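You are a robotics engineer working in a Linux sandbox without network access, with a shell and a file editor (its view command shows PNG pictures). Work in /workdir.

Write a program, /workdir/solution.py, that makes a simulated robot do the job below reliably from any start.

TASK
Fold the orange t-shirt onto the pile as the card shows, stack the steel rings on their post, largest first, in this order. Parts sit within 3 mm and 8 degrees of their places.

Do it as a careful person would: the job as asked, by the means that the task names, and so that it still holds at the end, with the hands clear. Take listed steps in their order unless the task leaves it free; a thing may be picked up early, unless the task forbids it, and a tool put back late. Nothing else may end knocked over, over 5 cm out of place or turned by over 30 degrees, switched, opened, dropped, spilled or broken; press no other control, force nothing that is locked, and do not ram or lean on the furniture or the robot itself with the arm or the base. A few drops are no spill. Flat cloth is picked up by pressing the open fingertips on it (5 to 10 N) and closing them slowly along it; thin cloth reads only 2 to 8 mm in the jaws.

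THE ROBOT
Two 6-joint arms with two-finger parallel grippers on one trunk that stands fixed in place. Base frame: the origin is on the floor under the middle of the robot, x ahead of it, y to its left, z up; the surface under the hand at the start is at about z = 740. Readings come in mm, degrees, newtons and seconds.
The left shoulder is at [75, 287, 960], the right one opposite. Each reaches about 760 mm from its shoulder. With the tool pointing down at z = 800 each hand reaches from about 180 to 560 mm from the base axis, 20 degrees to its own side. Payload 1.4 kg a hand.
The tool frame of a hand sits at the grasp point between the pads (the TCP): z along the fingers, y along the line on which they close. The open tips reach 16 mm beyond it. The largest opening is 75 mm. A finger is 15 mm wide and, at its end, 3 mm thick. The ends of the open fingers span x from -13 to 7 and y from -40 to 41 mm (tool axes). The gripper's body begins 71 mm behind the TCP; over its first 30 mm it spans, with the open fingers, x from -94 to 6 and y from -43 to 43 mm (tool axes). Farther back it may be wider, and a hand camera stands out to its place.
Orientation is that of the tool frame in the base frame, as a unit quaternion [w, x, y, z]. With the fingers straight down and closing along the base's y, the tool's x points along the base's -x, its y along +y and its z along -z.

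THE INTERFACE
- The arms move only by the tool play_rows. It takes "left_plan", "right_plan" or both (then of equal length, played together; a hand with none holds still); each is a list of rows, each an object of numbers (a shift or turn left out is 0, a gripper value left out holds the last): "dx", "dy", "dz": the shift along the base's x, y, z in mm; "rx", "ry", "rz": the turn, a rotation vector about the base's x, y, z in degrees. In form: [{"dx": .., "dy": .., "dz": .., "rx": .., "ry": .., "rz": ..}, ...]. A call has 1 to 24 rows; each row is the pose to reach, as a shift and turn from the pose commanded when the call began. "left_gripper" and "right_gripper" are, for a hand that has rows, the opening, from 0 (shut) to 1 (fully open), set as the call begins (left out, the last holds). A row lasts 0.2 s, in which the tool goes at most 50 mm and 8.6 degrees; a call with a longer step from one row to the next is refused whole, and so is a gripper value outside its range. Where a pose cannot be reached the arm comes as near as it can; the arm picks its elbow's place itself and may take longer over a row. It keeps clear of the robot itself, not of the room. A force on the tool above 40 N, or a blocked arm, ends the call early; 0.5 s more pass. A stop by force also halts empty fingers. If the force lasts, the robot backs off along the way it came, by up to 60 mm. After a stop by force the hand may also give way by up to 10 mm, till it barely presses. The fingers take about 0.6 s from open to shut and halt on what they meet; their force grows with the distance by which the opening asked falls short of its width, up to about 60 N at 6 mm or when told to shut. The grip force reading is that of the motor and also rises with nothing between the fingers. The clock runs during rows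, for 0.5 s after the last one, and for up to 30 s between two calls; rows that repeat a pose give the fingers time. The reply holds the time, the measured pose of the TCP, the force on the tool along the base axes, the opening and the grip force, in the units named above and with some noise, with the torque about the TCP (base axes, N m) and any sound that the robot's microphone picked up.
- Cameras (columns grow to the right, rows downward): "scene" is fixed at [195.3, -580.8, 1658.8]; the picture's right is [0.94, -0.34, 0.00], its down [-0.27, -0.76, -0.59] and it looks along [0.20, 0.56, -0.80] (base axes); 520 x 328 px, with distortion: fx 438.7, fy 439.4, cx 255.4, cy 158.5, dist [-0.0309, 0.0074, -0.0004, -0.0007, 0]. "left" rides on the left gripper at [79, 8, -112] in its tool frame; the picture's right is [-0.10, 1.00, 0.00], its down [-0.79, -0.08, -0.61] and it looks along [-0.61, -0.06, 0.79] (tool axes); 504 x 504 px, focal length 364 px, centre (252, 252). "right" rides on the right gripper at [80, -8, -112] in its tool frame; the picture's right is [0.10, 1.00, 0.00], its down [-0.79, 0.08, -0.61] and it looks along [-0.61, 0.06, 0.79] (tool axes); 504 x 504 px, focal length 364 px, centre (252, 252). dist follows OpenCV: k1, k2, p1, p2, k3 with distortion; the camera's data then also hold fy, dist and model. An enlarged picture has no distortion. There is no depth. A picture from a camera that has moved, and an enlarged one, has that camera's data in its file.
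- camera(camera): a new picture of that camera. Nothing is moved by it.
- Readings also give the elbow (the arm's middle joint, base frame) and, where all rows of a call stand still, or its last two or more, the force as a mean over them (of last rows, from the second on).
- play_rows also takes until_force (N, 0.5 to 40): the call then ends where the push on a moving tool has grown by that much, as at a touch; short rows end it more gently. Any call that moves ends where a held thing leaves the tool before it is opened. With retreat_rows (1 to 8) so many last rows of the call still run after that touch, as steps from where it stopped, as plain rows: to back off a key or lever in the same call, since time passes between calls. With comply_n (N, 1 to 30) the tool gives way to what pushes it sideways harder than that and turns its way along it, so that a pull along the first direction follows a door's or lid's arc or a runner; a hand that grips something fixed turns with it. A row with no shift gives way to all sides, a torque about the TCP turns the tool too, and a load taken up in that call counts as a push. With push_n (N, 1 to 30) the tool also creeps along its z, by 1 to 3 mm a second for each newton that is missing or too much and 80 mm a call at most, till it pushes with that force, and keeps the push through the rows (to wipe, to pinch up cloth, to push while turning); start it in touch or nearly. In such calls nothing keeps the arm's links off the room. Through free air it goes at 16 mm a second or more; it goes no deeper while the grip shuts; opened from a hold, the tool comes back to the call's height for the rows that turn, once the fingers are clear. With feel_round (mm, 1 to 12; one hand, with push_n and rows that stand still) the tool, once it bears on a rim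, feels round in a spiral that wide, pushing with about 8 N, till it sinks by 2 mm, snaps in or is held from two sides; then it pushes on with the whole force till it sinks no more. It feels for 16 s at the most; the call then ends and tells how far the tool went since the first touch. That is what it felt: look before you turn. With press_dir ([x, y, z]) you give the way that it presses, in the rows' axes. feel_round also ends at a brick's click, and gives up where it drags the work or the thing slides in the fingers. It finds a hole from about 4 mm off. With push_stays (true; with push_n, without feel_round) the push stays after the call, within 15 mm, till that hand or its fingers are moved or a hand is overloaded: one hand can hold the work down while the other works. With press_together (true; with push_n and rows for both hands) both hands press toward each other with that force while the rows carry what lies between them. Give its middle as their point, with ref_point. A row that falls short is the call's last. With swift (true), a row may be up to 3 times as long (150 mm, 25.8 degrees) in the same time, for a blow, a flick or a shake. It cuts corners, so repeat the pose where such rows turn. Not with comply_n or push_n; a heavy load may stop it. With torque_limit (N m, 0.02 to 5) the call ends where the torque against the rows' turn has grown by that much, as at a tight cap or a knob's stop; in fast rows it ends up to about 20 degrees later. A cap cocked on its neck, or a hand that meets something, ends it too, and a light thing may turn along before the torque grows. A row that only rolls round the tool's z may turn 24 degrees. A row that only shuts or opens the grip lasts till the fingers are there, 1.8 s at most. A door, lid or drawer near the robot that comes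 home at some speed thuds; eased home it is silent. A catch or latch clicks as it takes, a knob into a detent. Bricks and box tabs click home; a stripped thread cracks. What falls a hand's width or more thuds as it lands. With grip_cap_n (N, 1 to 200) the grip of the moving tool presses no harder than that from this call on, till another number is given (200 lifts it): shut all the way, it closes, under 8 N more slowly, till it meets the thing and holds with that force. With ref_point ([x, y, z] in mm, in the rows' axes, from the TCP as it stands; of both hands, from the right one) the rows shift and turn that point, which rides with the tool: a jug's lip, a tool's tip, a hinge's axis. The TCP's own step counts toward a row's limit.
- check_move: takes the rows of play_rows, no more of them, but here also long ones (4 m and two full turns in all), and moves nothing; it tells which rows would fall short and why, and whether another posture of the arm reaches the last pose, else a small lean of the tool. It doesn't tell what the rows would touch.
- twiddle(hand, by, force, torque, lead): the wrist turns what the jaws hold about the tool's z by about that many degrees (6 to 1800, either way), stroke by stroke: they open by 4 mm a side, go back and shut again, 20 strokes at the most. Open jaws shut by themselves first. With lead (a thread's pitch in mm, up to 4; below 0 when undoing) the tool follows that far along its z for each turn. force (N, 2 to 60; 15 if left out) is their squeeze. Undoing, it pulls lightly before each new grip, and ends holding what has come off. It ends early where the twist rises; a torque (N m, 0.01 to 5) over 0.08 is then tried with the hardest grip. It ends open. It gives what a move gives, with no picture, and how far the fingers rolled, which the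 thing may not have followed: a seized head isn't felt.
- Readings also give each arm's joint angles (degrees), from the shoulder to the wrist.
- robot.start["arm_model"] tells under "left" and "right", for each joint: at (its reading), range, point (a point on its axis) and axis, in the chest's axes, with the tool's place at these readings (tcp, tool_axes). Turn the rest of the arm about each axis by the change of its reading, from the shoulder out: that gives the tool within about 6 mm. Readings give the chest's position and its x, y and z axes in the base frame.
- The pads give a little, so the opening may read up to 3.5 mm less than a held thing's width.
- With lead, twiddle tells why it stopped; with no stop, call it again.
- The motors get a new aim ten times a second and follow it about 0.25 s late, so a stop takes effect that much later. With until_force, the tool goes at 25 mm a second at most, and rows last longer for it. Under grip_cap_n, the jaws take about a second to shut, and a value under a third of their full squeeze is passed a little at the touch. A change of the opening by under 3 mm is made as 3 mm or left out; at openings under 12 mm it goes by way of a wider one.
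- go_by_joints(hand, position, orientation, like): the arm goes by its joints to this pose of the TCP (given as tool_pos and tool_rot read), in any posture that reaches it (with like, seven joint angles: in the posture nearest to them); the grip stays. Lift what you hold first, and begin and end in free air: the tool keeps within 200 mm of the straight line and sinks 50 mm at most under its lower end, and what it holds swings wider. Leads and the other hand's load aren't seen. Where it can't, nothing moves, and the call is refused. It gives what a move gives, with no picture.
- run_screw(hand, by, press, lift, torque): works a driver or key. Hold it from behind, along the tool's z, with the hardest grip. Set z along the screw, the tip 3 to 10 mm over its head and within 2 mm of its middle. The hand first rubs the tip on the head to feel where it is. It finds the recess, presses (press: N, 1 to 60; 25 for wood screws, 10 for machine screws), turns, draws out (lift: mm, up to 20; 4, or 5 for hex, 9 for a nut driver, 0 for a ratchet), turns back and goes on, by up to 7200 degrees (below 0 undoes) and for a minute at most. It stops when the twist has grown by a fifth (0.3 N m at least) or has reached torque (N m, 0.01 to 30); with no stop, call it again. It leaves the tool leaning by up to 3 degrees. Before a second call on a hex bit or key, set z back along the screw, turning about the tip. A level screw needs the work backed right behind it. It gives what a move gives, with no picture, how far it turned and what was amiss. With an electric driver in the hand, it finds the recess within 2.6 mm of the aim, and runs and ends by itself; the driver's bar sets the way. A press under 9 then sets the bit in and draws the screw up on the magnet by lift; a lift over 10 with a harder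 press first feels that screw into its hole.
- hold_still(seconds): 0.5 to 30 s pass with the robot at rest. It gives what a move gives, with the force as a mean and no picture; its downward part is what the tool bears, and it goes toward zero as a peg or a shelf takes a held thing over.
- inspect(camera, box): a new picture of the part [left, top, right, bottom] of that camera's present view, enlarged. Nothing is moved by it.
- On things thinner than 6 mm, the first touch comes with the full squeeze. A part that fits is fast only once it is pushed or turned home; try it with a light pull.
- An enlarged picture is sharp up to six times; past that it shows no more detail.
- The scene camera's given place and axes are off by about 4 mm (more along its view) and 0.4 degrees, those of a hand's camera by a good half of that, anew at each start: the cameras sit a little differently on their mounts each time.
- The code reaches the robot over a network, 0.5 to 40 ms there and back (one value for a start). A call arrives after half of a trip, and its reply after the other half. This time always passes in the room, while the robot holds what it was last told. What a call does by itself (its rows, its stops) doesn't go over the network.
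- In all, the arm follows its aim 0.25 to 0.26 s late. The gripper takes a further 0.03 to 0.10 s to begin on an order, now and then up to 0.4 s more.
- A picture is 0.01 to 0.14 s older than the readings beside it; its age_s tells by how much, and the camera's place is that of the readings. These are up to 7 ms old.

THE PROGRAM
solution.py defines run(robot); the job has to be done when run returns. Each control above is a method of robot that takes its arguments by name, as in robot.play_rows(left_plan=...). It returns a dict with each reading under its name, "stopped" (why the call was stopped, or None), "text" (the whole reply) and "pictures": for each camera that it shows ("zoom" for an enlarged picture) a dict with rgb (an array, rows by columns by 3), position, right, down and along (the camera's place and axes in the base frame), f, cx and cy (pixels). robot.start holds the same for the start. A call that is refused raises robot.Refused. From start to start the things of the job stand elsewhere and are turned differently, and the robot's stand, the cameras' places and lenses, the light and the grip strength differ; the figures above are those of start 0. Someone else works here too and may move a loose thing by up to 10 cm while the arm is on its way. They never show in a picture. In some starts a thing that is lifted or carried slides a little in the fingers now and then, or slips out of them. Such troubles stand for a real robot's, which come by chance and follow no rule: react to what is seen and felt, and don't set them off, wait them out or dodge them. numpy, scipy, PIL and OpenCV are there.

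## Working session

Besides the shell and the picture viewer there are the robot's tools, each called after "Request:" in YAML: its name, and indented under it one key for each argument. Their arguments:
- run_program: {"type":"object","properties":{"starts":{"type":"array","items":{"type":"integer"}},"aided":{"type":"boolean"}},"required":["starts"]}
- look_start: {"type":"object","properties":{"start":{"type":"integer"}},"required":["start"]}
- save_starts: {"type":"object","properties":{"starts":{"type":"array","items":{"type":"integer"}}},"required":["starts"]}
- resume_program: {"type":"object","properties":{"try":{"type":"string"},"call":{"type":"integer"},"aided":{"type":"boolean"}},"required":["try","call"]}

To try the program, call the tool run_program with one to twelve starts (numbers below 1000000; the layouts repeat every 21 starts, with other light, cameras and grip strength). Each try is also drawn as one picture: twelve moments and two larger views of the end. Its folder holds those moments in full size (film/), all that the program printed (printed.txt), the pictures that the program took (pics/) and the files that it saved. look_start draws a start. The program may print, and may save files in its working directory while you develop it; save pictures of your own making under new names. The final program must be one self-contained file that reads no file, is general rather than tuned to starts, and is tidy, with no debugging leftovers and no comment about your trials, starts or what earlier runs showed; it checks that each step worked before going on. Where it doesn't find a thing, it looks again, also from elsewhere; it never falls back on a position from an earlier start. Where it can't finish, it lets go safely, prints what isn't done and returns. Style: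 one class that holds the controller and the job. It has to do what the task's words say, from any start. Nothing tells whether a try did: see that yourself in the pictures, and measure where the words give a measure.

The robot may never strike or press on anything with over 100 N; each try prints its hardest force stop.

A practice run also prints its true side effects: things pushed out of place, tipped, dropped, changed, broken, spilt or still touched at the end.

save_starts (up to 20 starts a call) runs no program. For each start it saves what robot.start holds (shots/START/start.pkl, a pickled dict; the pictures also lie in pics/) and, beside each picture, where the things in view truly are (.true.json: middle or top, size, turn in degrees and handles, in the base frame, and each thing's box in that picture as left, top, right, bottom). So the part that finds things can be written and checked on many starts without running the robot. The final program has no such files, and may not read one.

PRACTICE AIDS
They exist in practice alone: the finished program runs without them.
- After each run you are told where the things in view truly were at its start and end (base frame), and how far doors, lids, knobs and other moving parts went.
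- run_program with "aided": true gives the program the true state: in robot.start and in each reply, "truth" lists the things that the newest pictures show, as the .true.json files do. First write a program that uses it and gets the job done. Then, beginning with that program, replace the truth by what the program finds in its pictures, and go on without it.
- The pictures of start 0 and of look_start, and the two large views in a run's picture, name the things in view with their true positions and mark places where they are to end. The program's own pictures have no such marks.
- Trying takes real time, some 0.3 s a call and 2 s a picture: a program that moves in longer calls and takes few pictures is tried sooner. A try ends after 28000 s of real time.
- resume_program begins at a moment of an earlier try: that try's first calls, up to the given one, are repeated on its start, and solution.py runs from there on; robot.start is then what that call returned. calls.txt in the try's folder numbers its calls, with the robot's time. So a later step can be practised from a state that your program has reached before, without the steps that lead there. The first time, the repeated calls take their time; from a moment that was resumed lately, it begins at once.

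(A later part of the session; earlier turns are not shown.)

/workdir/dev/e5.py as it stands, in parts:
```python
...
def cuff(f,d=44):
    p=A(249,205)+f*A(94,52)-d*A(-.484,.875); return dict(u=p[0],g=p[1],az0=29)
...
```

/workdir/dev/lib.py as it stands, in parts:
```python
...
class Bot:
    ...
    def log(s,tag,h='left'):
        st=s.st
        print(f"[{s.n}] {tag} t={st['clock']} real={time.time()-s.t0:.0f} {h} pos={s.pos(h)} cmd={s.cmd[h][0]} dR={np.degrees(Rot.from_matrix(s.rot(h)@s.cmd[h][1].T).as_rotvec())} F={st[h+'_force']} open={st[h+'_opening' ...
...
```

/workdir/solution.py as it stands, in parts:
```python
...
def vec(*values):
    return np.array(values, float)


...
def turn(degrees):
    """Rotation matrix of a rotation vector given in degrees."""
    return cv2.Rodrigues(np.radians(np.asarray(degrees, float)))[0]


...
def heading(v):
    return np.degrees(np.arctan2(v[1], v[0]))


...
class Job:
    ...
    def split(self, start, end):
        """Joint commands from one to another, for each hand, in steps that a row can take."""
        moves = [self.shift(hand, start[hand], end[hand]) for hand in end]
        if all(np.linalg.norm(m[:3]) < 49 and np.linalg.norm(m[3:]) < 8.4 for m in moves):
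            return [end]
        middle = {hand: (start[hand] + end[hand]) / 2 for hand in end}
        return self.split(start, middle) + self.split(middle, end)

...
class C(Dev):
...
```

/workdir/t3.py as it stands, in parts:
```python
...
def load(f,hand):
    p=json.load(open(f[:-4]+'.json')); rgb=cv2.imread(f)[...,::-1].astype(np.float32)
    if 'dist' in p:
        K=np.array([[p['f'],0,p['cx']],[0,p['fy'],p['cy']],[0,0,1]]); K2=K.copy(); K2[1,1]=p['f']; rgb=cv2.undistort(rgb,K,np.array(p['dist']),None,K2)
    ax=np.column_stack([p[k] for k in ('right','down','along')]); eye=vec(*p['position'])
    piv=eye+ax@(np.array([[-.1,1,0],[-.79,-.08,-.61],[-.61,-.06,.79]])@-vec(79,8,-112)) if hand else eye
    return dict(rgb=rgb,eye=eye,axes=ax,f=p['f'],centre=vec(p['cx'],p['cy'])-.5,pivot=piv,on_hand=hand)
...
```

View /workdir/pics/m.png

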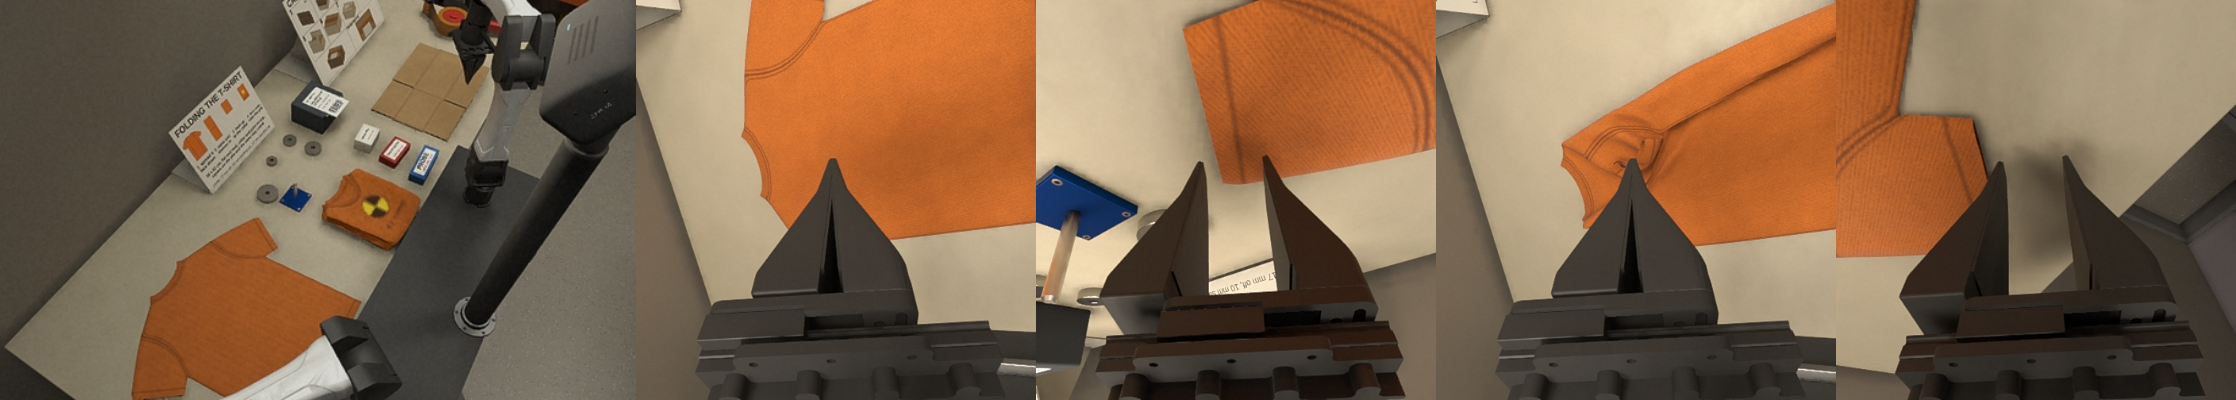

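```bash
cd /workdir && cat lib.py; cat > e1.py <<'E'
import sys,glob,pickle,re,numpy as np
from lib import *
import solution as S
np.set_printoptions(precision=1,suppress=True,linewidth=200)
for d in sorted(glob.glob('runs/02[257]_*')):
    fs=sorted(glob.glob(d+'/v0*left.pkl'))
    a,b=[pickle.load(open(f,'rb')) for f in fs[:2]]
    t=[t for t in a['truth'] if t['name']=='orange t-shirt'][0]; C=np.array(t['own_corners'],float); o=(C[0]+C[1])/2; yaw=S.heading(t['neck']-o)
    e=b['shirt']; cuff=lambda p,s:p[:2]+S.turn([0,0,p[2]])[:2,:2]@(S.CUFF*[1,s])
    T=S.vec(o[0],o[1],yaw); ed=re.findall(r'edge (\S+)',open(d+'/log.txt').read())[:2]
    print(d[5:],int(d.split('start')[1])%21,'err',e-T,'cuffs',cuff(e,-1)-cuff(T,-1),cuff(e,1)-cuff(T,1),ed)
E
python3 e1.py
```

```text
import cv2,numpy as np,glob,pickle,importlib.util,re,json,ast
np.set_printoptions(precision=1,suppress=True,linewidth=170)
spec=importlib.util.spec_from_file_location('sol','/workdir/solution.py'); S=importlib.util.module_from_spec(spec); spec.loader.exec_module(S)
globals().update({k:v for k,v in vars(S).items() if not k.startswith('__')})
class R0: start=pickle.load(open('/workdir/shots/0/start.pkl','rb'))
J=S.Job(R0)
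def camview(h,q):
    tcp,rot=J.chain(h,q)[:2]; sg=SIDE[h]
    ax=rot@np.array([[-.1*sg,1,0],[-.79,-.08*sg,-.61],[-.61,-.06*sg,.79]]).T
    return dict(eye=tcp+rot@[79,8*sg,-112],axes=ax,f=364,centre=np.array([251.5,251.5]),on_hand=True,rgb=np.zeros((504,504,3)),pivot=tcp)
022_start1005 18 err [-4.  -0.   0.2] cuffs [-3.1  1.3] [-5.   1.2] ['4.0', '9.1']
022_start756 0 err [-6.  -9.9  0.4] cuffs [-4.4 -7.9] [-7.6 -7.9] ['-8.0', '15.0']
022_start781 4 err [-1.   1.7  0. ] cuffs [-0.9  1.8] [-1.1  1.8] ['14.0', '0.0']
022_start799 1 err [ 2.   7.9 -0.6] cuffs [-0.1  4.7] [4.5 5.1] ['8.4', '-2.0']
022_start830 11 err [ 0.  -1.5  1.2] cuffs [4.2 4.8] [-5.1  4.1] ['5.0', '-5.0']
022_start845 5 err [-0.6 -0.3 -0.1] cuffs [-1.1 -1. ] [-0.1 -1. ] ['2.7', '4.0']
022_start880 19 err [ 1.7  3.6 -0. ] cuffs [1.7 3.5] [1.8 3.5] ['7.0', '4.0']
022_start885 3 err [-3.7  2.3 -0.2] cuffs [-4.5  1. ] [-2.6  1.1] ['4.0', '4.7']
022_start911 8 err [-7.1 -2.7  0.2] cuffs [-6.2 -1.4] [-8.2 -1.5] ['3.7', '10.0']
022_start938 14 err [ 4.   8.2 -0.1] cuffs [3.6 7.6] [4.4 7.7] ['2.0', '-10.2']
022_start961 16 err [ 5.6 -3.5  0.6] cuffs [ 7.9 -0.1] [ 2.8 -0.4] ['18.3', '12.0']
022_start983 17 err [-3.9 -5.1  0.4] cuffs [-2.5 -3.1] [-5.4 -3.3] ['9.8', '10.0']
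025_start1008 0 err [-3.5  0.1 -0.8] cuffs [-6.8 -4.1] [-0.2 -4.1] ['-5.0', '10.3']
025_start1030 1 err [ 0.4  0.7 -0.2] cuffs [-0.4 -0.6] [ 1.5 -0.5] ['5.0', '9.8']
025_start1052 2 err [ 0.7  2.4 -0.4] cuffs [-0.6  0.3] [2.5 0.6] ['7.2', '7.0']
025_start1075 4 err [-1.4 -4.2  1.9] cuffs [5.4 6.4] [-10.   5.] ['21.0', '-5.0']
025_start1097 5 err [ 5.7  1.3 -1.2] cuffs [ 1.1 -5. ] [10.6 -4.7] ['0.2', '11.0']
025_start1120 7 err [-5.2 17.6 -4.6] cuffs [-22.9  -6.7] [14.  -5.5] ['-12.0', '23.0']
025_start1142 8 err [-5.8  0.9  0.1] cuffs [-5.3  1.6] [-6.3  1.5] ['7.3', '2.4']
025_start1165 10 err [-1.   0.   0.5] cuffs [0.8 2.7] [-3.1  2.4] ['10.0', '1.0']
025_start1188 12 err [-2.8  7.8 -2.3] cuffs [-11.4  -4.6] [ 7.1 -3.6] ['-4.0', '14.0']
025_start1211 14 err [ 3.   4.7 -0.2] cuffs [2.2 3.5] [3.9 3.6] ['0.9', '-13.0']
025_start1236 18 err [1.3 0.8 0.8] cuffs [4.4 5.3] [-2.3  4.9] ['12.9', '3.6']
025_start1258 19 err [ 5.4 -1.6  1.5] cuffs [10.9  6.2] [-0.9  5.5] ['10.2', '-2.0']
027_start1260 0 err [-1.6  1.1 -0.5] cuffs [-3.5 -1.3] [ 0.3 -1.3] ['1.0', '11.0']
027_start1282 1 err [ 0.6  0.6 -0.5] cuffs [-1.3 -2.3] [ 2.8 -1.9] ['1.0', '10.2']
027_start1304 2 err [-4.9  3.4 -0.5] cuffs [-6.5  0.8] [-2.8  1.3] ['7.3', '4.2']
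027_start1327 4 err [-4.4  0.5 -0.4] cuffs [-5.8 -1.7] [-2.7 -1.4] ['5.6', '5.0']
027_start1349 5 err [ 0.2 -1.7 -0.1] cuffs [ 0. -2.] [ 0.5 -2. ] ['1.0', '0.9']
027_start1372 7 err [9.2 2.8 2.6] cuffs [18.2 17. ] [-2.4 15.1] ['None', '-8.0']
027_start1394 8 err [-6.5 -1.  -1. ] cuffs [-10.2  -6.6] [-1.9 -6. ] ['-5.0', '14.2']
027_start1418 11 err [ 0.9  2.3 -0.3] cuffs [-0.3  0.6] [2.4 0.7] ['2.9', '0.0']
027_start1440 12 err [-1.8  5.9 -2.4] cuffs [-10.7  -6.8] [ 8.3 -5.8] ['-6.0', '19.0']
027_start1463 14 err [ 1.3  0.6 -0.2] cuffs [ 0.6 -0.4] [ 2.1 -0.3] ['-4.0', 'None']
027_start1488 18 err [ -4.7 -11.2   3.6] cuffs [8.5 8.7] [-20.7   6.5] ['18.4', '-10.0']
027_start1510 19 err [-2.2 -4.6  0.3] cuffs [-1.2 -3.2] [-3.3 -3.2] ['1.8', '-4.0']
```

```bash
cd /workdir; ls; ls runs | tail -5; wc -l src/*.py dev/*.py; cat src/00_head.py src/10_motion.py
```

```text
__pycache__
an1.py
an2.py
an3.py
an4.py
an5.py
an6.py
an7.py
an8.py
an9.py
cal_l.pkl
dev
e1.py
ed.py
f1a.py
f1b.py
fake.py
fk.py
grid.py
hemstat.py
ik1.py
ik2.py
ik3.py
ik4.py
lib.py
mk.sh
mkc.sh
mont.py
pics
reach.py
reach2.py
runs
shots
solution.py
src
src_019
src_020
src_022
src_025
start0
t1.py
t2.py
t3.py
t5.py
t6.py
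t7.py
tab.py
tab2.py
v1.py
v2.py
v3.py
widths.py
027_start1418
027_start1440
027_start1463
027_start1488
027_start1510
    95 src/00_head.py
   252 src/10_motion.py
   104 src/20_sight.py
    94 src/30_cloth_sight.py
   277 src/35_fold.py
   344 src/40_rings.py
    38 dev/base.py
    82 dev/c.py
    13 dev/c1.py
    22 dev/e1.py
    29 dev/e2.py
    27 dev/e3.py
    52 dev/e4.py
   122 dev/e5.py
    24 dev/e6.py
     8 dev/e7.py
    14 dev/e8.py
    25 dev/e9.py
    22 dev/f1.py
    19 dev/k1.py
    96 dev/lib.py
    77 dev/mot.py
    24 dev/p1.py
    21 dev/p2.py
    47 dev/r1.py
    32 dev/r2.py
    39 dev/vis.py
    49 dev/x.py
    77 dev/y.py
  2125 total
"""Folds the t-shirt onto the pile, then stacks the rings on their post."""
import cv2
import numpy as np
from scipy.optimize import least_squares
from scipy.spatial.transform import Rotation

HANDS = ('left', 'right')
SIDE = {'left': 1, 'right': -1}
JOINTS = [0, 1, 3, 4, 5, 6]
ROW = ('dx', 'dy', 'dz', 'rx', 'ry', 'rz')
TABLE = 740.0
OPEN = 75.0
TIP = np.array([-3.0, 0.0, 16.0])
TCP = FREE = np.zeros(3)
UP = np.array([0.0, 0.0, 1.0])
STIFFNESS = np.array([1400, 1400, 1400, 170, 170, 170])
SLIDING = 0.4
EVEN = (1.0, 1.0, 2.0)
LEVEL = (2.5, 0.6, 2.0)

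HALF_SHIRT = np.array([[0, 0], [0, 166.5], [265, 166.5], [249, 205], [343, 257], [411, 144],
                       [438, 68], [450, 54], [440, 36], [435, 18], [434, 0]])
SHIRT = np.vstack([HALF_SHIRT, (HALF_SHIRT * [1, -1])[-2:0:-1]])
LENGTH, CUFF = 450.0, np.array([296.0, 231.0])
STRIP, GRIP_IN = np.array([440.0, 180.0]), 25.0
BOX = np.array([[-0.5, -0.5], [-0.5, 0.5], [0.5, 0.5], [0.5, -0.5]])
PILE, PILE_TOP = np.array([229.0, 189.0]), TABLE + 42

RINGS = (58.0, 49.0, 40.0, 31.0)
HOLE, THICK = 12.0, 12.0
PLATE, PLATE_TOP, POST = 63.6, TABLE + 8, 63.5
TALL, CARRY = TABLE + 80, TABLE + 120
LEANS = (0, 14, 22, 30, 38, 46, 52)
CLOSE_UP = (85, 0, 420, 335)


def vec(*values):
    return np.array(values, float)


def unit(v):
    return np.asarray(v, float) / np.linalg.norm(v)


def turn(degrees):
    """Rotation matrix of a rotation vector given in degrees."""
    return cv2.Rodrigues(np.radians(np.asarray(degrees, float)))[0]


def turn_of(matrix):
    return np.degrees(Rotation.from_matrix(matrix).as_rotvec())


def attitude(yaw, tilt=0.0, pitch=0.0):
    """Tool pointing down, pitched about its closing line, tilted along it, then yawed."""
    return turn([0, 0, yaw]) @ turn([tilt, 0, 0]) @ turn([0, -pitch, 0]) @ np.diag([-1.0, 1, -1])


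def heading(v):
    return np.degrees(np.arctan2(v[1], v[0]))


def flat(v):
    return vec(v[0], v[1], 0)


def apart(a, b):
    """Distance as seen from above."""
    return np.linalg.norm(a[..., :2] - b[..., :2], axis=-1)


class Unfinished(Exception):
    pass


class Job:
    def __init__(self, robot):
        self.robot = robot
        self.state = dict(robot.start)
        chest = vec(*robot.start['chest position'])
        self.arms = {}
        for hand in HANDS:
            m = robot.start['arm_model'][hand]
            self.arms[hand] = dict(
                at=np.array(m['at'])[JOINTS], range=np.array(m['range'], float)[JOINTS],
                points=np.array(m['point'])[JOINTS] + chest,
                axes=np.array([unit(m['axis'][i]) for i in JOINTS]), tcp=m['tcp'] + chest,
                rot=Rotation.from_matrix(np.array(m['tool_axes']).T).as_matrix())
        self.sent = {hand: self.joints(hand) for hand in HANDS}
        self.goal = {hand: self.joints(hand) for hand in HANDS}
        self.lag = {hand: vec(0.38, 1.1, 0.55, 1.0, 0.85, 0.85) for hand in HANDS}
        self.load = {hand: FREE for hand in HANDS}
        self.loose, self.missed = [], []
        self.bend = 35
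        self.skew = self.shirt = self.pile = self.plate = self.post = None

    # ------------------------------------------------------------------- arms

    def call(self, name, **arguments):
        reply = getattr(self.robot, name)(**arguments)
        self.state.update(reply)
        return reply

    def joints(self, hand):
        """The joint readings, made to agree with the steadier reading of the tool's place."""
        q = np.array(self.state[hand + '_joint angles'], float)[JOINTS]
        tcp, _, points, axes = self.chain(hand, q)
        jac = np.radians(np.cross(axes, tcp - points).T)
        return q + np.linalg.solve(jac.T @ jac + np.eye(6), jac.T @ (self.state[hand + '_tool_pos'] - tcp))

    def opening(self, hand):
        return self.state[hand + '_opening']

    def chain(self, hand, q):
        """TCP, tool axes, and a point on and the direction of every joint axis."""
        arm = self.arms[hand]
        rot, shift, points, axes = np.eye(3), np.zeros(3), [], []
        for point, axis, angle in zip(arm['points'], arm['axes'], q - arm['at']):
            points.append(rot @ point + shift)
            axes.append(rot @ axis)
            step = turn(axis * angle)
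            shift = shift + rot @ (point - step @ point)
            rot = rot @ step
        return rot @ arm['tcp'] + shift, rot @ arm['rot'], np.array(points), np.array(axes)

    def pose(self, hand, q=None, point=TIP):
        tcp, rot = self.chain(hand, self.joints(hand) if q is None else q)[:2]
        return tcp + rot @ point, rot

    def aim(self, hand, point=TIP):
        return self.pose(hand, self.goal[hand], point)

    def bearing(self, hand, place):
        return heading(place - self.arms[hand]['points'][0])

    def solve(self, hand, place, rot, q, point=TIP, give=EVEN):
        """Joints that put a point of the tool at a place, as nearly in the attitude as they can.

        give weighs a miss about the tool's x, y and z."""
        low, high = (self.arms[hand]['range'] + [3, -3]).T
        low[2], low[4], high[4] = self.bend, 18, 162
        q = np.clip(q, low, high)
        weight = 12 * np.array(give)[:, None] * rot.T
        for _ in range(60):
            tcp, now, points, axes = self.chain(hand, q)
            at = tcp + now @ point
            miss = np.r_[place - at, weight @ cv2.Rodrigues(rot @ now.T)[0].ravel()]
            jac = np.vstack([np.cross(axes, at - points).T, weight @ axes.T])
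            free = np.ones(6, bool)
            for _ in range(3):
                j = jac * free
                step = np.degrees(np.linalg.solve(j.T @ j + 4 * np.eye(6), j.T @ miss))
                stuck = ((q <= low) & (step < 0)) | ((q >= high) & (step > 0))
                if not stuck.any():
                    break
                free &= ~stuck
            size = np.abs(step).max()
            q = np.clip(q + step * min(1, 12 / max(size, 1e-9)), low, high)
            if size < 0.01:
                break
        return q

    def reach(self, hand, place, rot, point=TIP, give=EVEN):
        """Joints for a pose, sought from the arm's plain posture."""
        bearing = self.bearing(hand, place)
        roll = (heading(rot[:, 1]) - 90 - bearing + 180) % 360 - 180
        seed = vec(-SIDE[hand] * bearing, 30, 85, 60, 90, SIDE[hand] * np.clip(roll, -110, 110))
        return self.solve(hand, place, rot, seed, point, give)

    def can_reach(self, hand, place, rot, bend=36):
        """Whether the hand gets to a pose with its elbow still bent by this much."""
        q = self.reach(hand, place, rot)
        at, now = self.pose(hand, q)
        return q[2] > bend and max(np.linalg.norm(at - place), np.linalg.norm(turn_of(now @ rot.T))) < 1

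    @staticmethod
    def friction(q):
        """How far each joint's command must lead for it to move down, and up."""
        lift = max(q[1], -10)
        return (-vec(0.35, 0.65 + 0.024 * lift, 1.0, 1.05, 0.85, 0.9),
                vec(0.35, 0.9 + 0.008 * lift, 0.75, 1.05, 0.85, 0.9))

    def sag(self, hand, q, force):
        """How far each soft joint's command must lead for the fingertips to push with a force."""
        tcp, rot, points, axes = self.chain(hand, q)
        return np.cross(axes, tcp + rot @ TIP - points) @ force / STIFFNESS

    def shift(self, hand, start, end):
        """The row that takes the tool from one set of joints to another."""
        (a, ra), (b, rb) = self.chain(hand, start)[:2], self.chain(hand, end)[:2]
        return np.r_[b - a, turn_of(rb @ ra.T)]

    def split(self, start, end):
        """Joint commands from one to another, for each hand, in steps that a row can take."""
        moves = [self.shift(hand, start[hand], end[hand]) for hand in end]
        if all(np.linalg.norm(m[:3]) < 49 and np.linalg.norm(m[3:]) < 8.4 for m in moves):
            return [end]
        middle = {hand: (start[hand] + end[hand]) / 2 for hand in end}
        return self.split(start, middle) + self.split(middle, end)

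    def send(self, rows, width=None):
        """Plays joint commands, a list for each hand. False if the call was stopped."""
        steps = [self.sent]
        for step in zip(*rows.values()):
            steps += self.split(steps[-1], dict(zip(rows, step)))
        grips = {} if width is None else {
            hand + '_gripper': float(np.clip(width / OPEN, 0, 1)) for hand in rows}
        for first in range(1, len(steps), 24):
            part = steps[first:first + 24]
            plans = {hand + '_plan': [dict(zip(ROW, map(float, self.shift(hand, self.sent[hand], step[hand]))))
                                      for step in part] for hand in rows}
            reply = self.call('play_rows', **plans, **grips)
            self.sent = dict(self.sent, **part[-1])
            if reply['stopped'] or 'hand out of reach' in reply['text']:
                for hand in rows:
                    q = self.goal[hand] = self.joints(hand)
                    self.load[hand] = FREE
                    self.sent[hand] = q if reply['stopped'] else q + np.clip(self.sent[hand] - q, *self.friction(q))
                return False
        return True

    def drive(self, goals, width=None, hold=0, force=FREE):
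        """Moves through joint goals, leading each joint by its friction and by its share of a force."""
        rows = {}
        for hand, way in goals.items():
            q = self.joints(hand)
            lead, rows[hand] = self.sent[hand] - q - self.sag(hand, q, self.load[hand]), []
            low, high = (self.arms[hand]['range'] + [0.3, -0.3]).T
            for goal in way:
                lead = np.clip(lead + 8 * (goal - q), *self.friction(goal))
                rows[hand].append(np.clip(goal + lead + self.sag(hand, goal, force), low, high))
                q = goal
            rows[hand] += rows[hand][-1:] * hold
            self.goal[hand], self.load[hand] = way[-1], force
        return self.send(rows, width)

    def follow(self, paths, width=None, hold=0, point=TIP, give=EVEN, force=FREE):
        """Takes a point of each tool through its list of poses, one to a row."""
        goals = {}
        for hand, poses in paths.items():
            q, goals[hand] = self.goal[hand], []
            for place, rot in poses:
                q = self.solve(hand, place, rot, q, point, give)
                goals[hand].append(q)
        return self.drive(goals, width, hold, force)

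    def move(self, targets, width=None, pace=40, point=TIP, **options):
        """Straight to a pose for each hand; an attitude of None keeps the present one."""
        ends = {}
        for hand, (place, rot) in targets.items():
            start, now = self.aim(hand, point)
            ends[hand] = start, now, place - start, turn_of((now if rot is None else rot) @ now.T)
        n = int(np.ceil(max(max(np.linalg.norm(way) / pace, np.linalg.norm(swing) / 7.5, 1)
                            for _, _, way, swing in ends.values())))
        paths = {hand: [(start + way * k / n, turn(swing * k / n) @ now) for k in range(1, n + 1)]
                 for hand, (start, now, way, swing) in ends.items()}
        return self.follow(paths, width, point=point, **options)

    def move_by(self, hands, way, width=None, **options):
        return self.move({hand: (self.aim(hand)[0] + way, None) for hand in hands}, width, **options)

    def travel(self, targets, width=None, hold=0, point=TIP, give=EVEN):
        """Goes through free air by the joints, never sinking below the lower end of the way."""
        ends = {hand: (self.goal[hand], self.reach(hand, place, rot, point, give))
                for hand, (place, rot) in targets.items()}
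        n = int(np.ceil(max(max(np.linalg.norm(self.shift(hand, a, b)[:3]) / 40,
                                np.abs(b - a).max() / 7, 1) for hand, (a, b) in ends.items())))
        goals = {hand: [] for hand in ends}
        for hand, (start, end) in ends.items():
            low, high = self.pose(hand, start)[0][2], self.pose(hand, end)[0][2]
            for k in range(1, n):
                q = start + (end - start) * k / n
                at, now = self.pose(hand, q)
                at[2] = low + (high - low) * k / n
                goals[hand].append(self.solve(hand, at, now, q))
            goals[hand].append(end)
        self.drive(goals, width, hold)
        astray = [hand for hand, (_, end) in ends.items()
                  if np.linalg.norm(self.shift(hand, self.joints(hand), end)[:3]) > 12]
        for hand in astray:
            self.sent[hand] = self.sent[hand] - self.goal[hand] + self.joints(hand)
        return not astray or self.drive({hand: [ends[hand][1]] for hand in astray}, width, hold)

    def alight(self, hands):
        """Backs off and comes down to the goal again.

        Each joint then arrives from the same side every time, and stops short by a known lag."""
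        rows, sides = {}, {}
        for hand in hands:
            goal, (place, rot) = self.goal[hand], self.aim(hand)
            up = self.solve(hand, place + 28 * UP, rot, goal) - goal
            sides[hand] = np.where(up < -0.01, -1, 1)
            back = sides[hand] * np.maximum(np.abs(up), (2, 6.3, 5, 5, 4.2, 4.2))
            rows[hand] = [goal - sides[hand] * self.lag[hand] + back * k / 3 for k in (3, 3, 2, 1, 0, 0)]
        done = self.send(rows)
        for hand in hands:
            seen = sides[hand] * (self.joints(hand) - self.sent[hand])
            self.lag[hand] += 0.7 * np.clip(seen - self.lag[hand], -0.8, 0.8) * done
        return done

    def miss(self, hand):
        """How far the fingertips are from their goal."""
        return self.pose(hand)[0] - self.aim(hand)[0]

    def settle(self, hands, within=2.0, tries=2):
        """Corrects, in free air, what the soft joints have left of the last move."""
        for _ in range(tries):
            off = [hand for hand in hands if np.linalg.norm(self.miss(hand)) > within]
            if not off or not self.alight(off):
                break

    def nudge(self, hand, way, pace=5):
        """Goes on from where the tool has got to, with the joints' lag left as it is."""
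        q, (place, rot) = self.joints(hand), self.pose(hand)
        n = int(np.ceil(np.linalg.norm(way) / pace + 1e-6))
        goals = [self.solve(hand, place + way * min(k / n, 1), rot, q) for k in range(1, n + 2)]
        self.goal[hand] = goals[-1]
        return self.send({hand: [self.sent[hand] + goal - q for goal in goals]})

    def grip(self, hands, width, rows=1):
        return self.send({hand: [self.sent[hand]] * rows for hand in hands}, width)

    def park(self, hand):
        place = vec(270, 330 * SIDE[hand], 960)
        if np.linalg.norm(self.aim(hand)[0] - place) > 20:
            self.travel({hand: (place, attitude(0))})

    def at_level(self, hand, place):
        """A place, raised or lowered to where the fingertips are."""
        return flat(place) + self.pose(hand)[0][2] * UP

    def touch_down(self, targets, force, give=EVEN):
        """Lowers the fingertips onto a surface about here, till they bear on it with about this force."""
        self.follow({hand: [(place + height * UP, rot) for height in (20, 12, 6)]
                     for hand, (place, rot) in targets.items()}, give=give)
        for _ in range(7):
            done = self.follow({hand: [(self.at_level(hand, place) - depth * UP, rot) for depth in (1, 3)]
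                                for hand, (place, rot) in targets.items()}, hold=1, give=give, force=-force * UP)
            if not done:
                break
            yields = {hand: (apart(place, self.arms[hand]['points'][0]) / 283) ** 2
                      for hand, (place, _) in targets.items()}
            targets = {hand: target for hand, target in targets.items() if self.state[hand + '_force'][2] < force + 7
                       and 3 - self.miss(hand)[2] > 0.45 * (3 + force * yields[hand])}
            if not targets:
                break
        return done
```

```bash
cd /workdir; cat src/20_sight.py src/30_cloth_sight.py
```

```text
    # --------------------------------------------------------------- pictures

    def look(self, camera, box=None):
        """A picture with its camera's place; the box, if given, is enlarged."""
        if box is None:
            picture = self.call('camera', camera=camera)['pictures'][camera]
        else:
            box = [int(side) for side in box]
            picture = self.call('inspect', camera=camera, box=box)['pictures']['zoom']
        pivot = self.state.get(camera + '_tool_pos', picture['position'])
        return dict(rgb=np.asarray(picture['rgb'], np.float32), eye=vec(*picture['position']),
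                    axes=np.column_stack([picture[k] for k in ('right', 'down', 'along')]),
                    f=picture['f'], centre=vec(picture['cx'], picture['cy']) - 0.5,
                    pivot=vec(*pivot), on_hand=camera in HANDS)

    @staticmethod
    def corrected(view, swing, shift=0):
        """The view of a camera that is truly turned about its pivot, and shifted, by this much."""
        rot = turn(swing)
        return dict(view, axes=rot @ view['axes'],
                    eye=view['pivot'] + shift + rot @ (view['eye'] - view['pivot']))

    @staticmethod
    def project(view, points):
        d = (points - view['eye']) @ view['axes']
        return view['f'] * d[..., :2] / np.maximum(d[..., 2:], 1) + view['centre']

    @staticmethod
    def ground(view, pixels, height):
        """Where the rays through pixels meet a level."""
        flat = (pixels - view['centre']) / view['f']
        rays = np.concatenate([flat, np.ones_like(flat[..., :1])], -1) @ view['axes'].T
        return view['eye'] + rays * (height - view['eye'][2]) / np.minimum(rays[..., 2:], -1e-3)

    @staticmethod
    def sample(image, pixels):
        grid = pixels.astype(np.float32)
        return cv2.remap(image, grid[..., 0], grid[..., 1], cv2.INTER_LINEAR,
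                         borderMode=cv2.BORDER_REPLICATE)

    def traced(self, view, points, tangents):
        """Pixels of an outline, and its normals there."""
        pixels = self.project(view, points)
        along = self.project(view, points + 0.01 * tangents) - pixels
        along /= np.linalg.norm(along, axis=-1, keepdims=True) + 1e-12
        return pixels, along[..., ::-1] * [-1, 1]

    @staticmethod
    def tones(view):
        return np.log(cv2.GaussianBlur(view['rgb'], (0, 0), 0.8) + 25)

    def grain(self, view):
        """The direction of the edge at each pixel, as a doubled angle that fades where there is none."""
        gy, gx = np.gradient(self.tones(view), axis=(0, 1))
        xx, xy, yy = (cv2.GaussianBlur((a * b).sum(2), (0, 0), 0.9)
                      for a, b in ((gx, gx), (gx, gy), (gy, gy)))
        return np.dstack([xx - yy, 2 * xy]) / (xx + yy + 6e-4)[..., None]

    def evidence(self, view, grain, points, tangents):
        """For each of many outlines, how well it lies on edges: from 0 to 1."""
        pixels, normal = self.traced(view, points, tangents)
        seen = self.sample(grain, pixels)
        fit = seen[..., 0] * (normal[..., 0] ** 2 - normal[..., 1] ** 2)
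        fit += seen[..., 1] * 2 * normal[..., 0] * normal[..., 1]
        return (fit * ((pixels >= 0) & (pixels < grain.shape[1::-1])).all(-1)).mean(-1)

    def snap(self, image, outline, start, spread, reaches, least, falling=False):
        """Fits the parameters of an outline to the nearest edges across it.

        Gives them with the share of the outline that ends up on an edge."""
        x = start
        for reach in reaches:
            pixels, normal = outline(x)
            steps = np.arange(-reach - 0.75, reach + 0.8, 0.5)
            cuts = self.sample(image, pixels[:, None] + normal[:, None] * steps[:, None])
            rise = cuts[:, 2:] - cuts[:, :-2]
            power = -rise if falling else np.linalg.norm(rise, axis=-1)
            steps, index = steps[1:-1], np.arange(len(pixels))
            best = np.clip((power / (1 + (steps / reach) ** 2)).argmax(1), 1, len(steps) - 2)
            a, b, c = (power[index, best + k] for k in (-1, 0, 1))
            across = steps[best] + np.clip(0.25 * (a - c) / np.minimum(a - 2 * b + c, -1e-9), -1, 1)
            found = pixels + normal * across[:, None]
            good = (b > least) & ((found > 2) & (found < vec(*image.shape[1::-1]) - 3)).all(1)

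            def misses(x):
                off = ((outline(x)[0] - found) * normal).sum(1)[good] / (0.3 + 0.1 * reach)
                return np.r_[np.sign(off) * np.sqrt(np.log1p(off ** 2)), (x - start) / spread]

            x = least_squares(misses, x, x_scale=spread, max_nfev=15).x
        return x, (np.abs(misses(x)[:-len(x)]) < 1.3).sum() / len(pixels)

    @staticmethod
    def in_sight(view, pixels):
        """Which pixels lie in the picture and clear of the camera's own shut fingers."""
        across, down = np.moveaxis((pixels - view['centre']) / view['f'], -1, 0)
        clear = (np.abs(across) > 0.72 * (down + 0.21)) & (down < 0.38) | (not view['on_hand'])
        return clear & ((pixels >= 2) & (pixels < vec(*view['rgb'].shape[1::-1]) - 3)).all(-1)

    def from_above(self, view, image, height, xs, ys):
        """An image of the view laid on a level, the places of its pixels, and which of them are seen."""
        places = np.dstack(np.meshgrid(np.arange(*xs), np.arange(*ys), [height], indexing='ij'))
        pixels = self.project(view, places)
        return self.sample(image, pixels), places, self.in_sight(view, pixels)

    # ----------------------------------------------------------- seeing cloth

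    @staticmethod
    def cloth(view):
        """1 where the picture shows orange cloth, print and all, else 0."""
        red, green, blue = cv2.split(cv2.GaussianBlur(view['rgb'], (0, 0), 0.8))
        warm = ((red - blue > 0.46 * (red + 10)) & (green > 0.36 * red) & (red > 50)).astype(np.uint8)
        warm = cv2.morphologyEx(warm, cv2.MORPH_OPEN, np.ones((3, 3)))
        outlines = cv2.findContours(warm, cv2.RETR_EXTERNAL, cv2.CHAIN_APPROX_NONE)[0]
        return cv2.drawContours(warm, outlines, -1, 1, cv2.FILLED).astype(np.float32)

    def rim(self, view):
        """The pixels at which the cloth borders on the bare table."""
        cloth = self.cloth(view)
        bare = ((view['rgb'].min(2) > 60) & (cloth == 0)).astype(np.uint8)
        bare = cv2.dilate(cv2.erode(bare, np.ones((3, 3))), np.ones((9, 9)))
        pixels = np.argwhere((cv2.dilate(cloth, np.ones((3, 3))) > cv2.erode(cloth, np.ones((3, 3))))
                             & (bare > 0))[:, ::-1]
        return pixels[self.in_sight(view, pixels)]

    @staticmethod
    def frame(pose):
        """Origin on the table, and axes, of a thing at x, y and yaw."""
        return vec(pose[0], pose[1], TABLE), turn([0, 0, pose[2]])

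    def local(self, pose, points):
        origin, axes = self.frame(pose)
        return ((points - origin) @ axes)[..., :2]

    @staticmethod
    def outside(points, outline):
        """How far points lie outside an outline; below zero within it."""
        sides = np.roll(outline, -1, 0) - outline
        ways = points[:, None] - outline
        ways -= np.clip((ways * sides).sum(-1) / (sides ** 2).sum(-1), 0, 1)[..., None] * sides
        nearest = np.linalg.norm(ways, axis=-1).argmin(1)
        way, side = ways[np.arange(len(points)), nearest], sides[nearest]
        return np.linalg.norm(way, axis=1) * np.sign(side[:, 0] * way[:, 1] - side[:, 1] * way[:, 0])

    def locate(self, view, outline, height):
        """The rough pose at which an outline covers cloth best, and how well it does: up to 1."""
        cloth, places, seen = self.from_above(view, self.cloth(view), height, (0, 900, 4), (-600, 800, 4))
        signs, middle, best = np.float32((2 * cloth - 1) * seen), outline.mean(0), (None, -1)
        for yaw in range(-28, 29, 4):
            rot = turn([0, 0, yaw])[:2, :2]
            corners = np.int32((outline - middle) @ rot.T / 4 + 90.5)[:, ::-1]
            stamp = cv2.fillPoly(np.zeros((181, 181), np.float32), [corners], 1)
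            scores = cv2.filter2D(signs, -1, 2 * stamp - cv2.dilate(stamp, np.ones((15, 15))),
                                  borderType=cv2.BORDER_CONSTANT)
            scores /= cv2.dilate(stamp, np.ones((15, 15))).sum()
            if scores.max() > best[1]:
                place = places.reshape(-1, 3)[scores.argmax(), :2] - rot @ middle
                best = vec(*place, yaw), scores.max()
        return best

    def fit_outline(self, views, outline, height, poses, trust=1.0):
        """One pose of an outline that suits all views, each of which has shown it at a rough pose.

        Also gives how the first view's camera is truly turned and shifted."""
        rims = []
        for view, pose in zip(views, poses):
            pixels = self.rim(view)
            near = np.abs(self.outside(self.local(pose, self.ground(view, pixels, height)), outline)) < 30
            rims.append(pixels[near][::1 + near.sum() // 200])
        doubts = np.concatenate([np.repeat([3.0 if view['on_hand'] else 0.4, 4.0], 3) for view in views])

        def misses(x, scale):
            off = np.concatenate([
                self.outside(self.local(x, self.ground(self.corrected(view, *skew), pixels, height)), outline)
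                for view, pixels, skew in zip(views, rims, x[3:].reshape(-1, 2, 3))])
            return np.r_[np.sign(off) * np.sqrt(np.log1p((off / scale) ** 2)), trust * x[3:] / doubts]

        x = np.r_[poses[0], 0 * doubts]
        for scale in (15, 5, 2):
            x = least_squares(misses, x, args=[scale], max_nfev=20).x
        return x[:3], x[3:9].reshape(2, 3)

    def fit_box(self, points, yaw, size):
        """Pose and size of the rectangle, about this large and turned by about this yaw, that a rim follows."""
        centre, _, angle = cv2.minAreaRect(np.float32(points[:, :2]))
        pose = vec(*centre, (angle - yaw + 45) % 90 - 45 + yaw)
        x = least_squares(lambda x: np.r_[self.outside(self.local(x, points), BOX * x[3:]), x[3:] - size],
                          np.r_[pose, np.ptp(self.local(pose, points), axis=0)], loss='soft_l1', f_scale=3).x
        return x[:3], x[3:]

    def edge_near(self, view, place, outward, span=28, half=12):
        """How far beyond a place the cloth's edge lies in a view from close by, or None."""
        along, across = np.meshgrid(np.arange(-span, span) + 0.5, np.arange(-half, half + 1))
        pixels = self.project(view, place + along[..., None] * outward
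                              + across[..., None] * np.cross(UP, outward))
        cuts = self.sample(self.cloth(view), pixels)
        cuts = cuts[(cuts[:, :3].mean(1) > 0.9) & (cuts[:, -3:].mean(1) < 0.1)]
        return np.median(cuts.sum(1)) - span if len(cuts) > half / 2 else None
```

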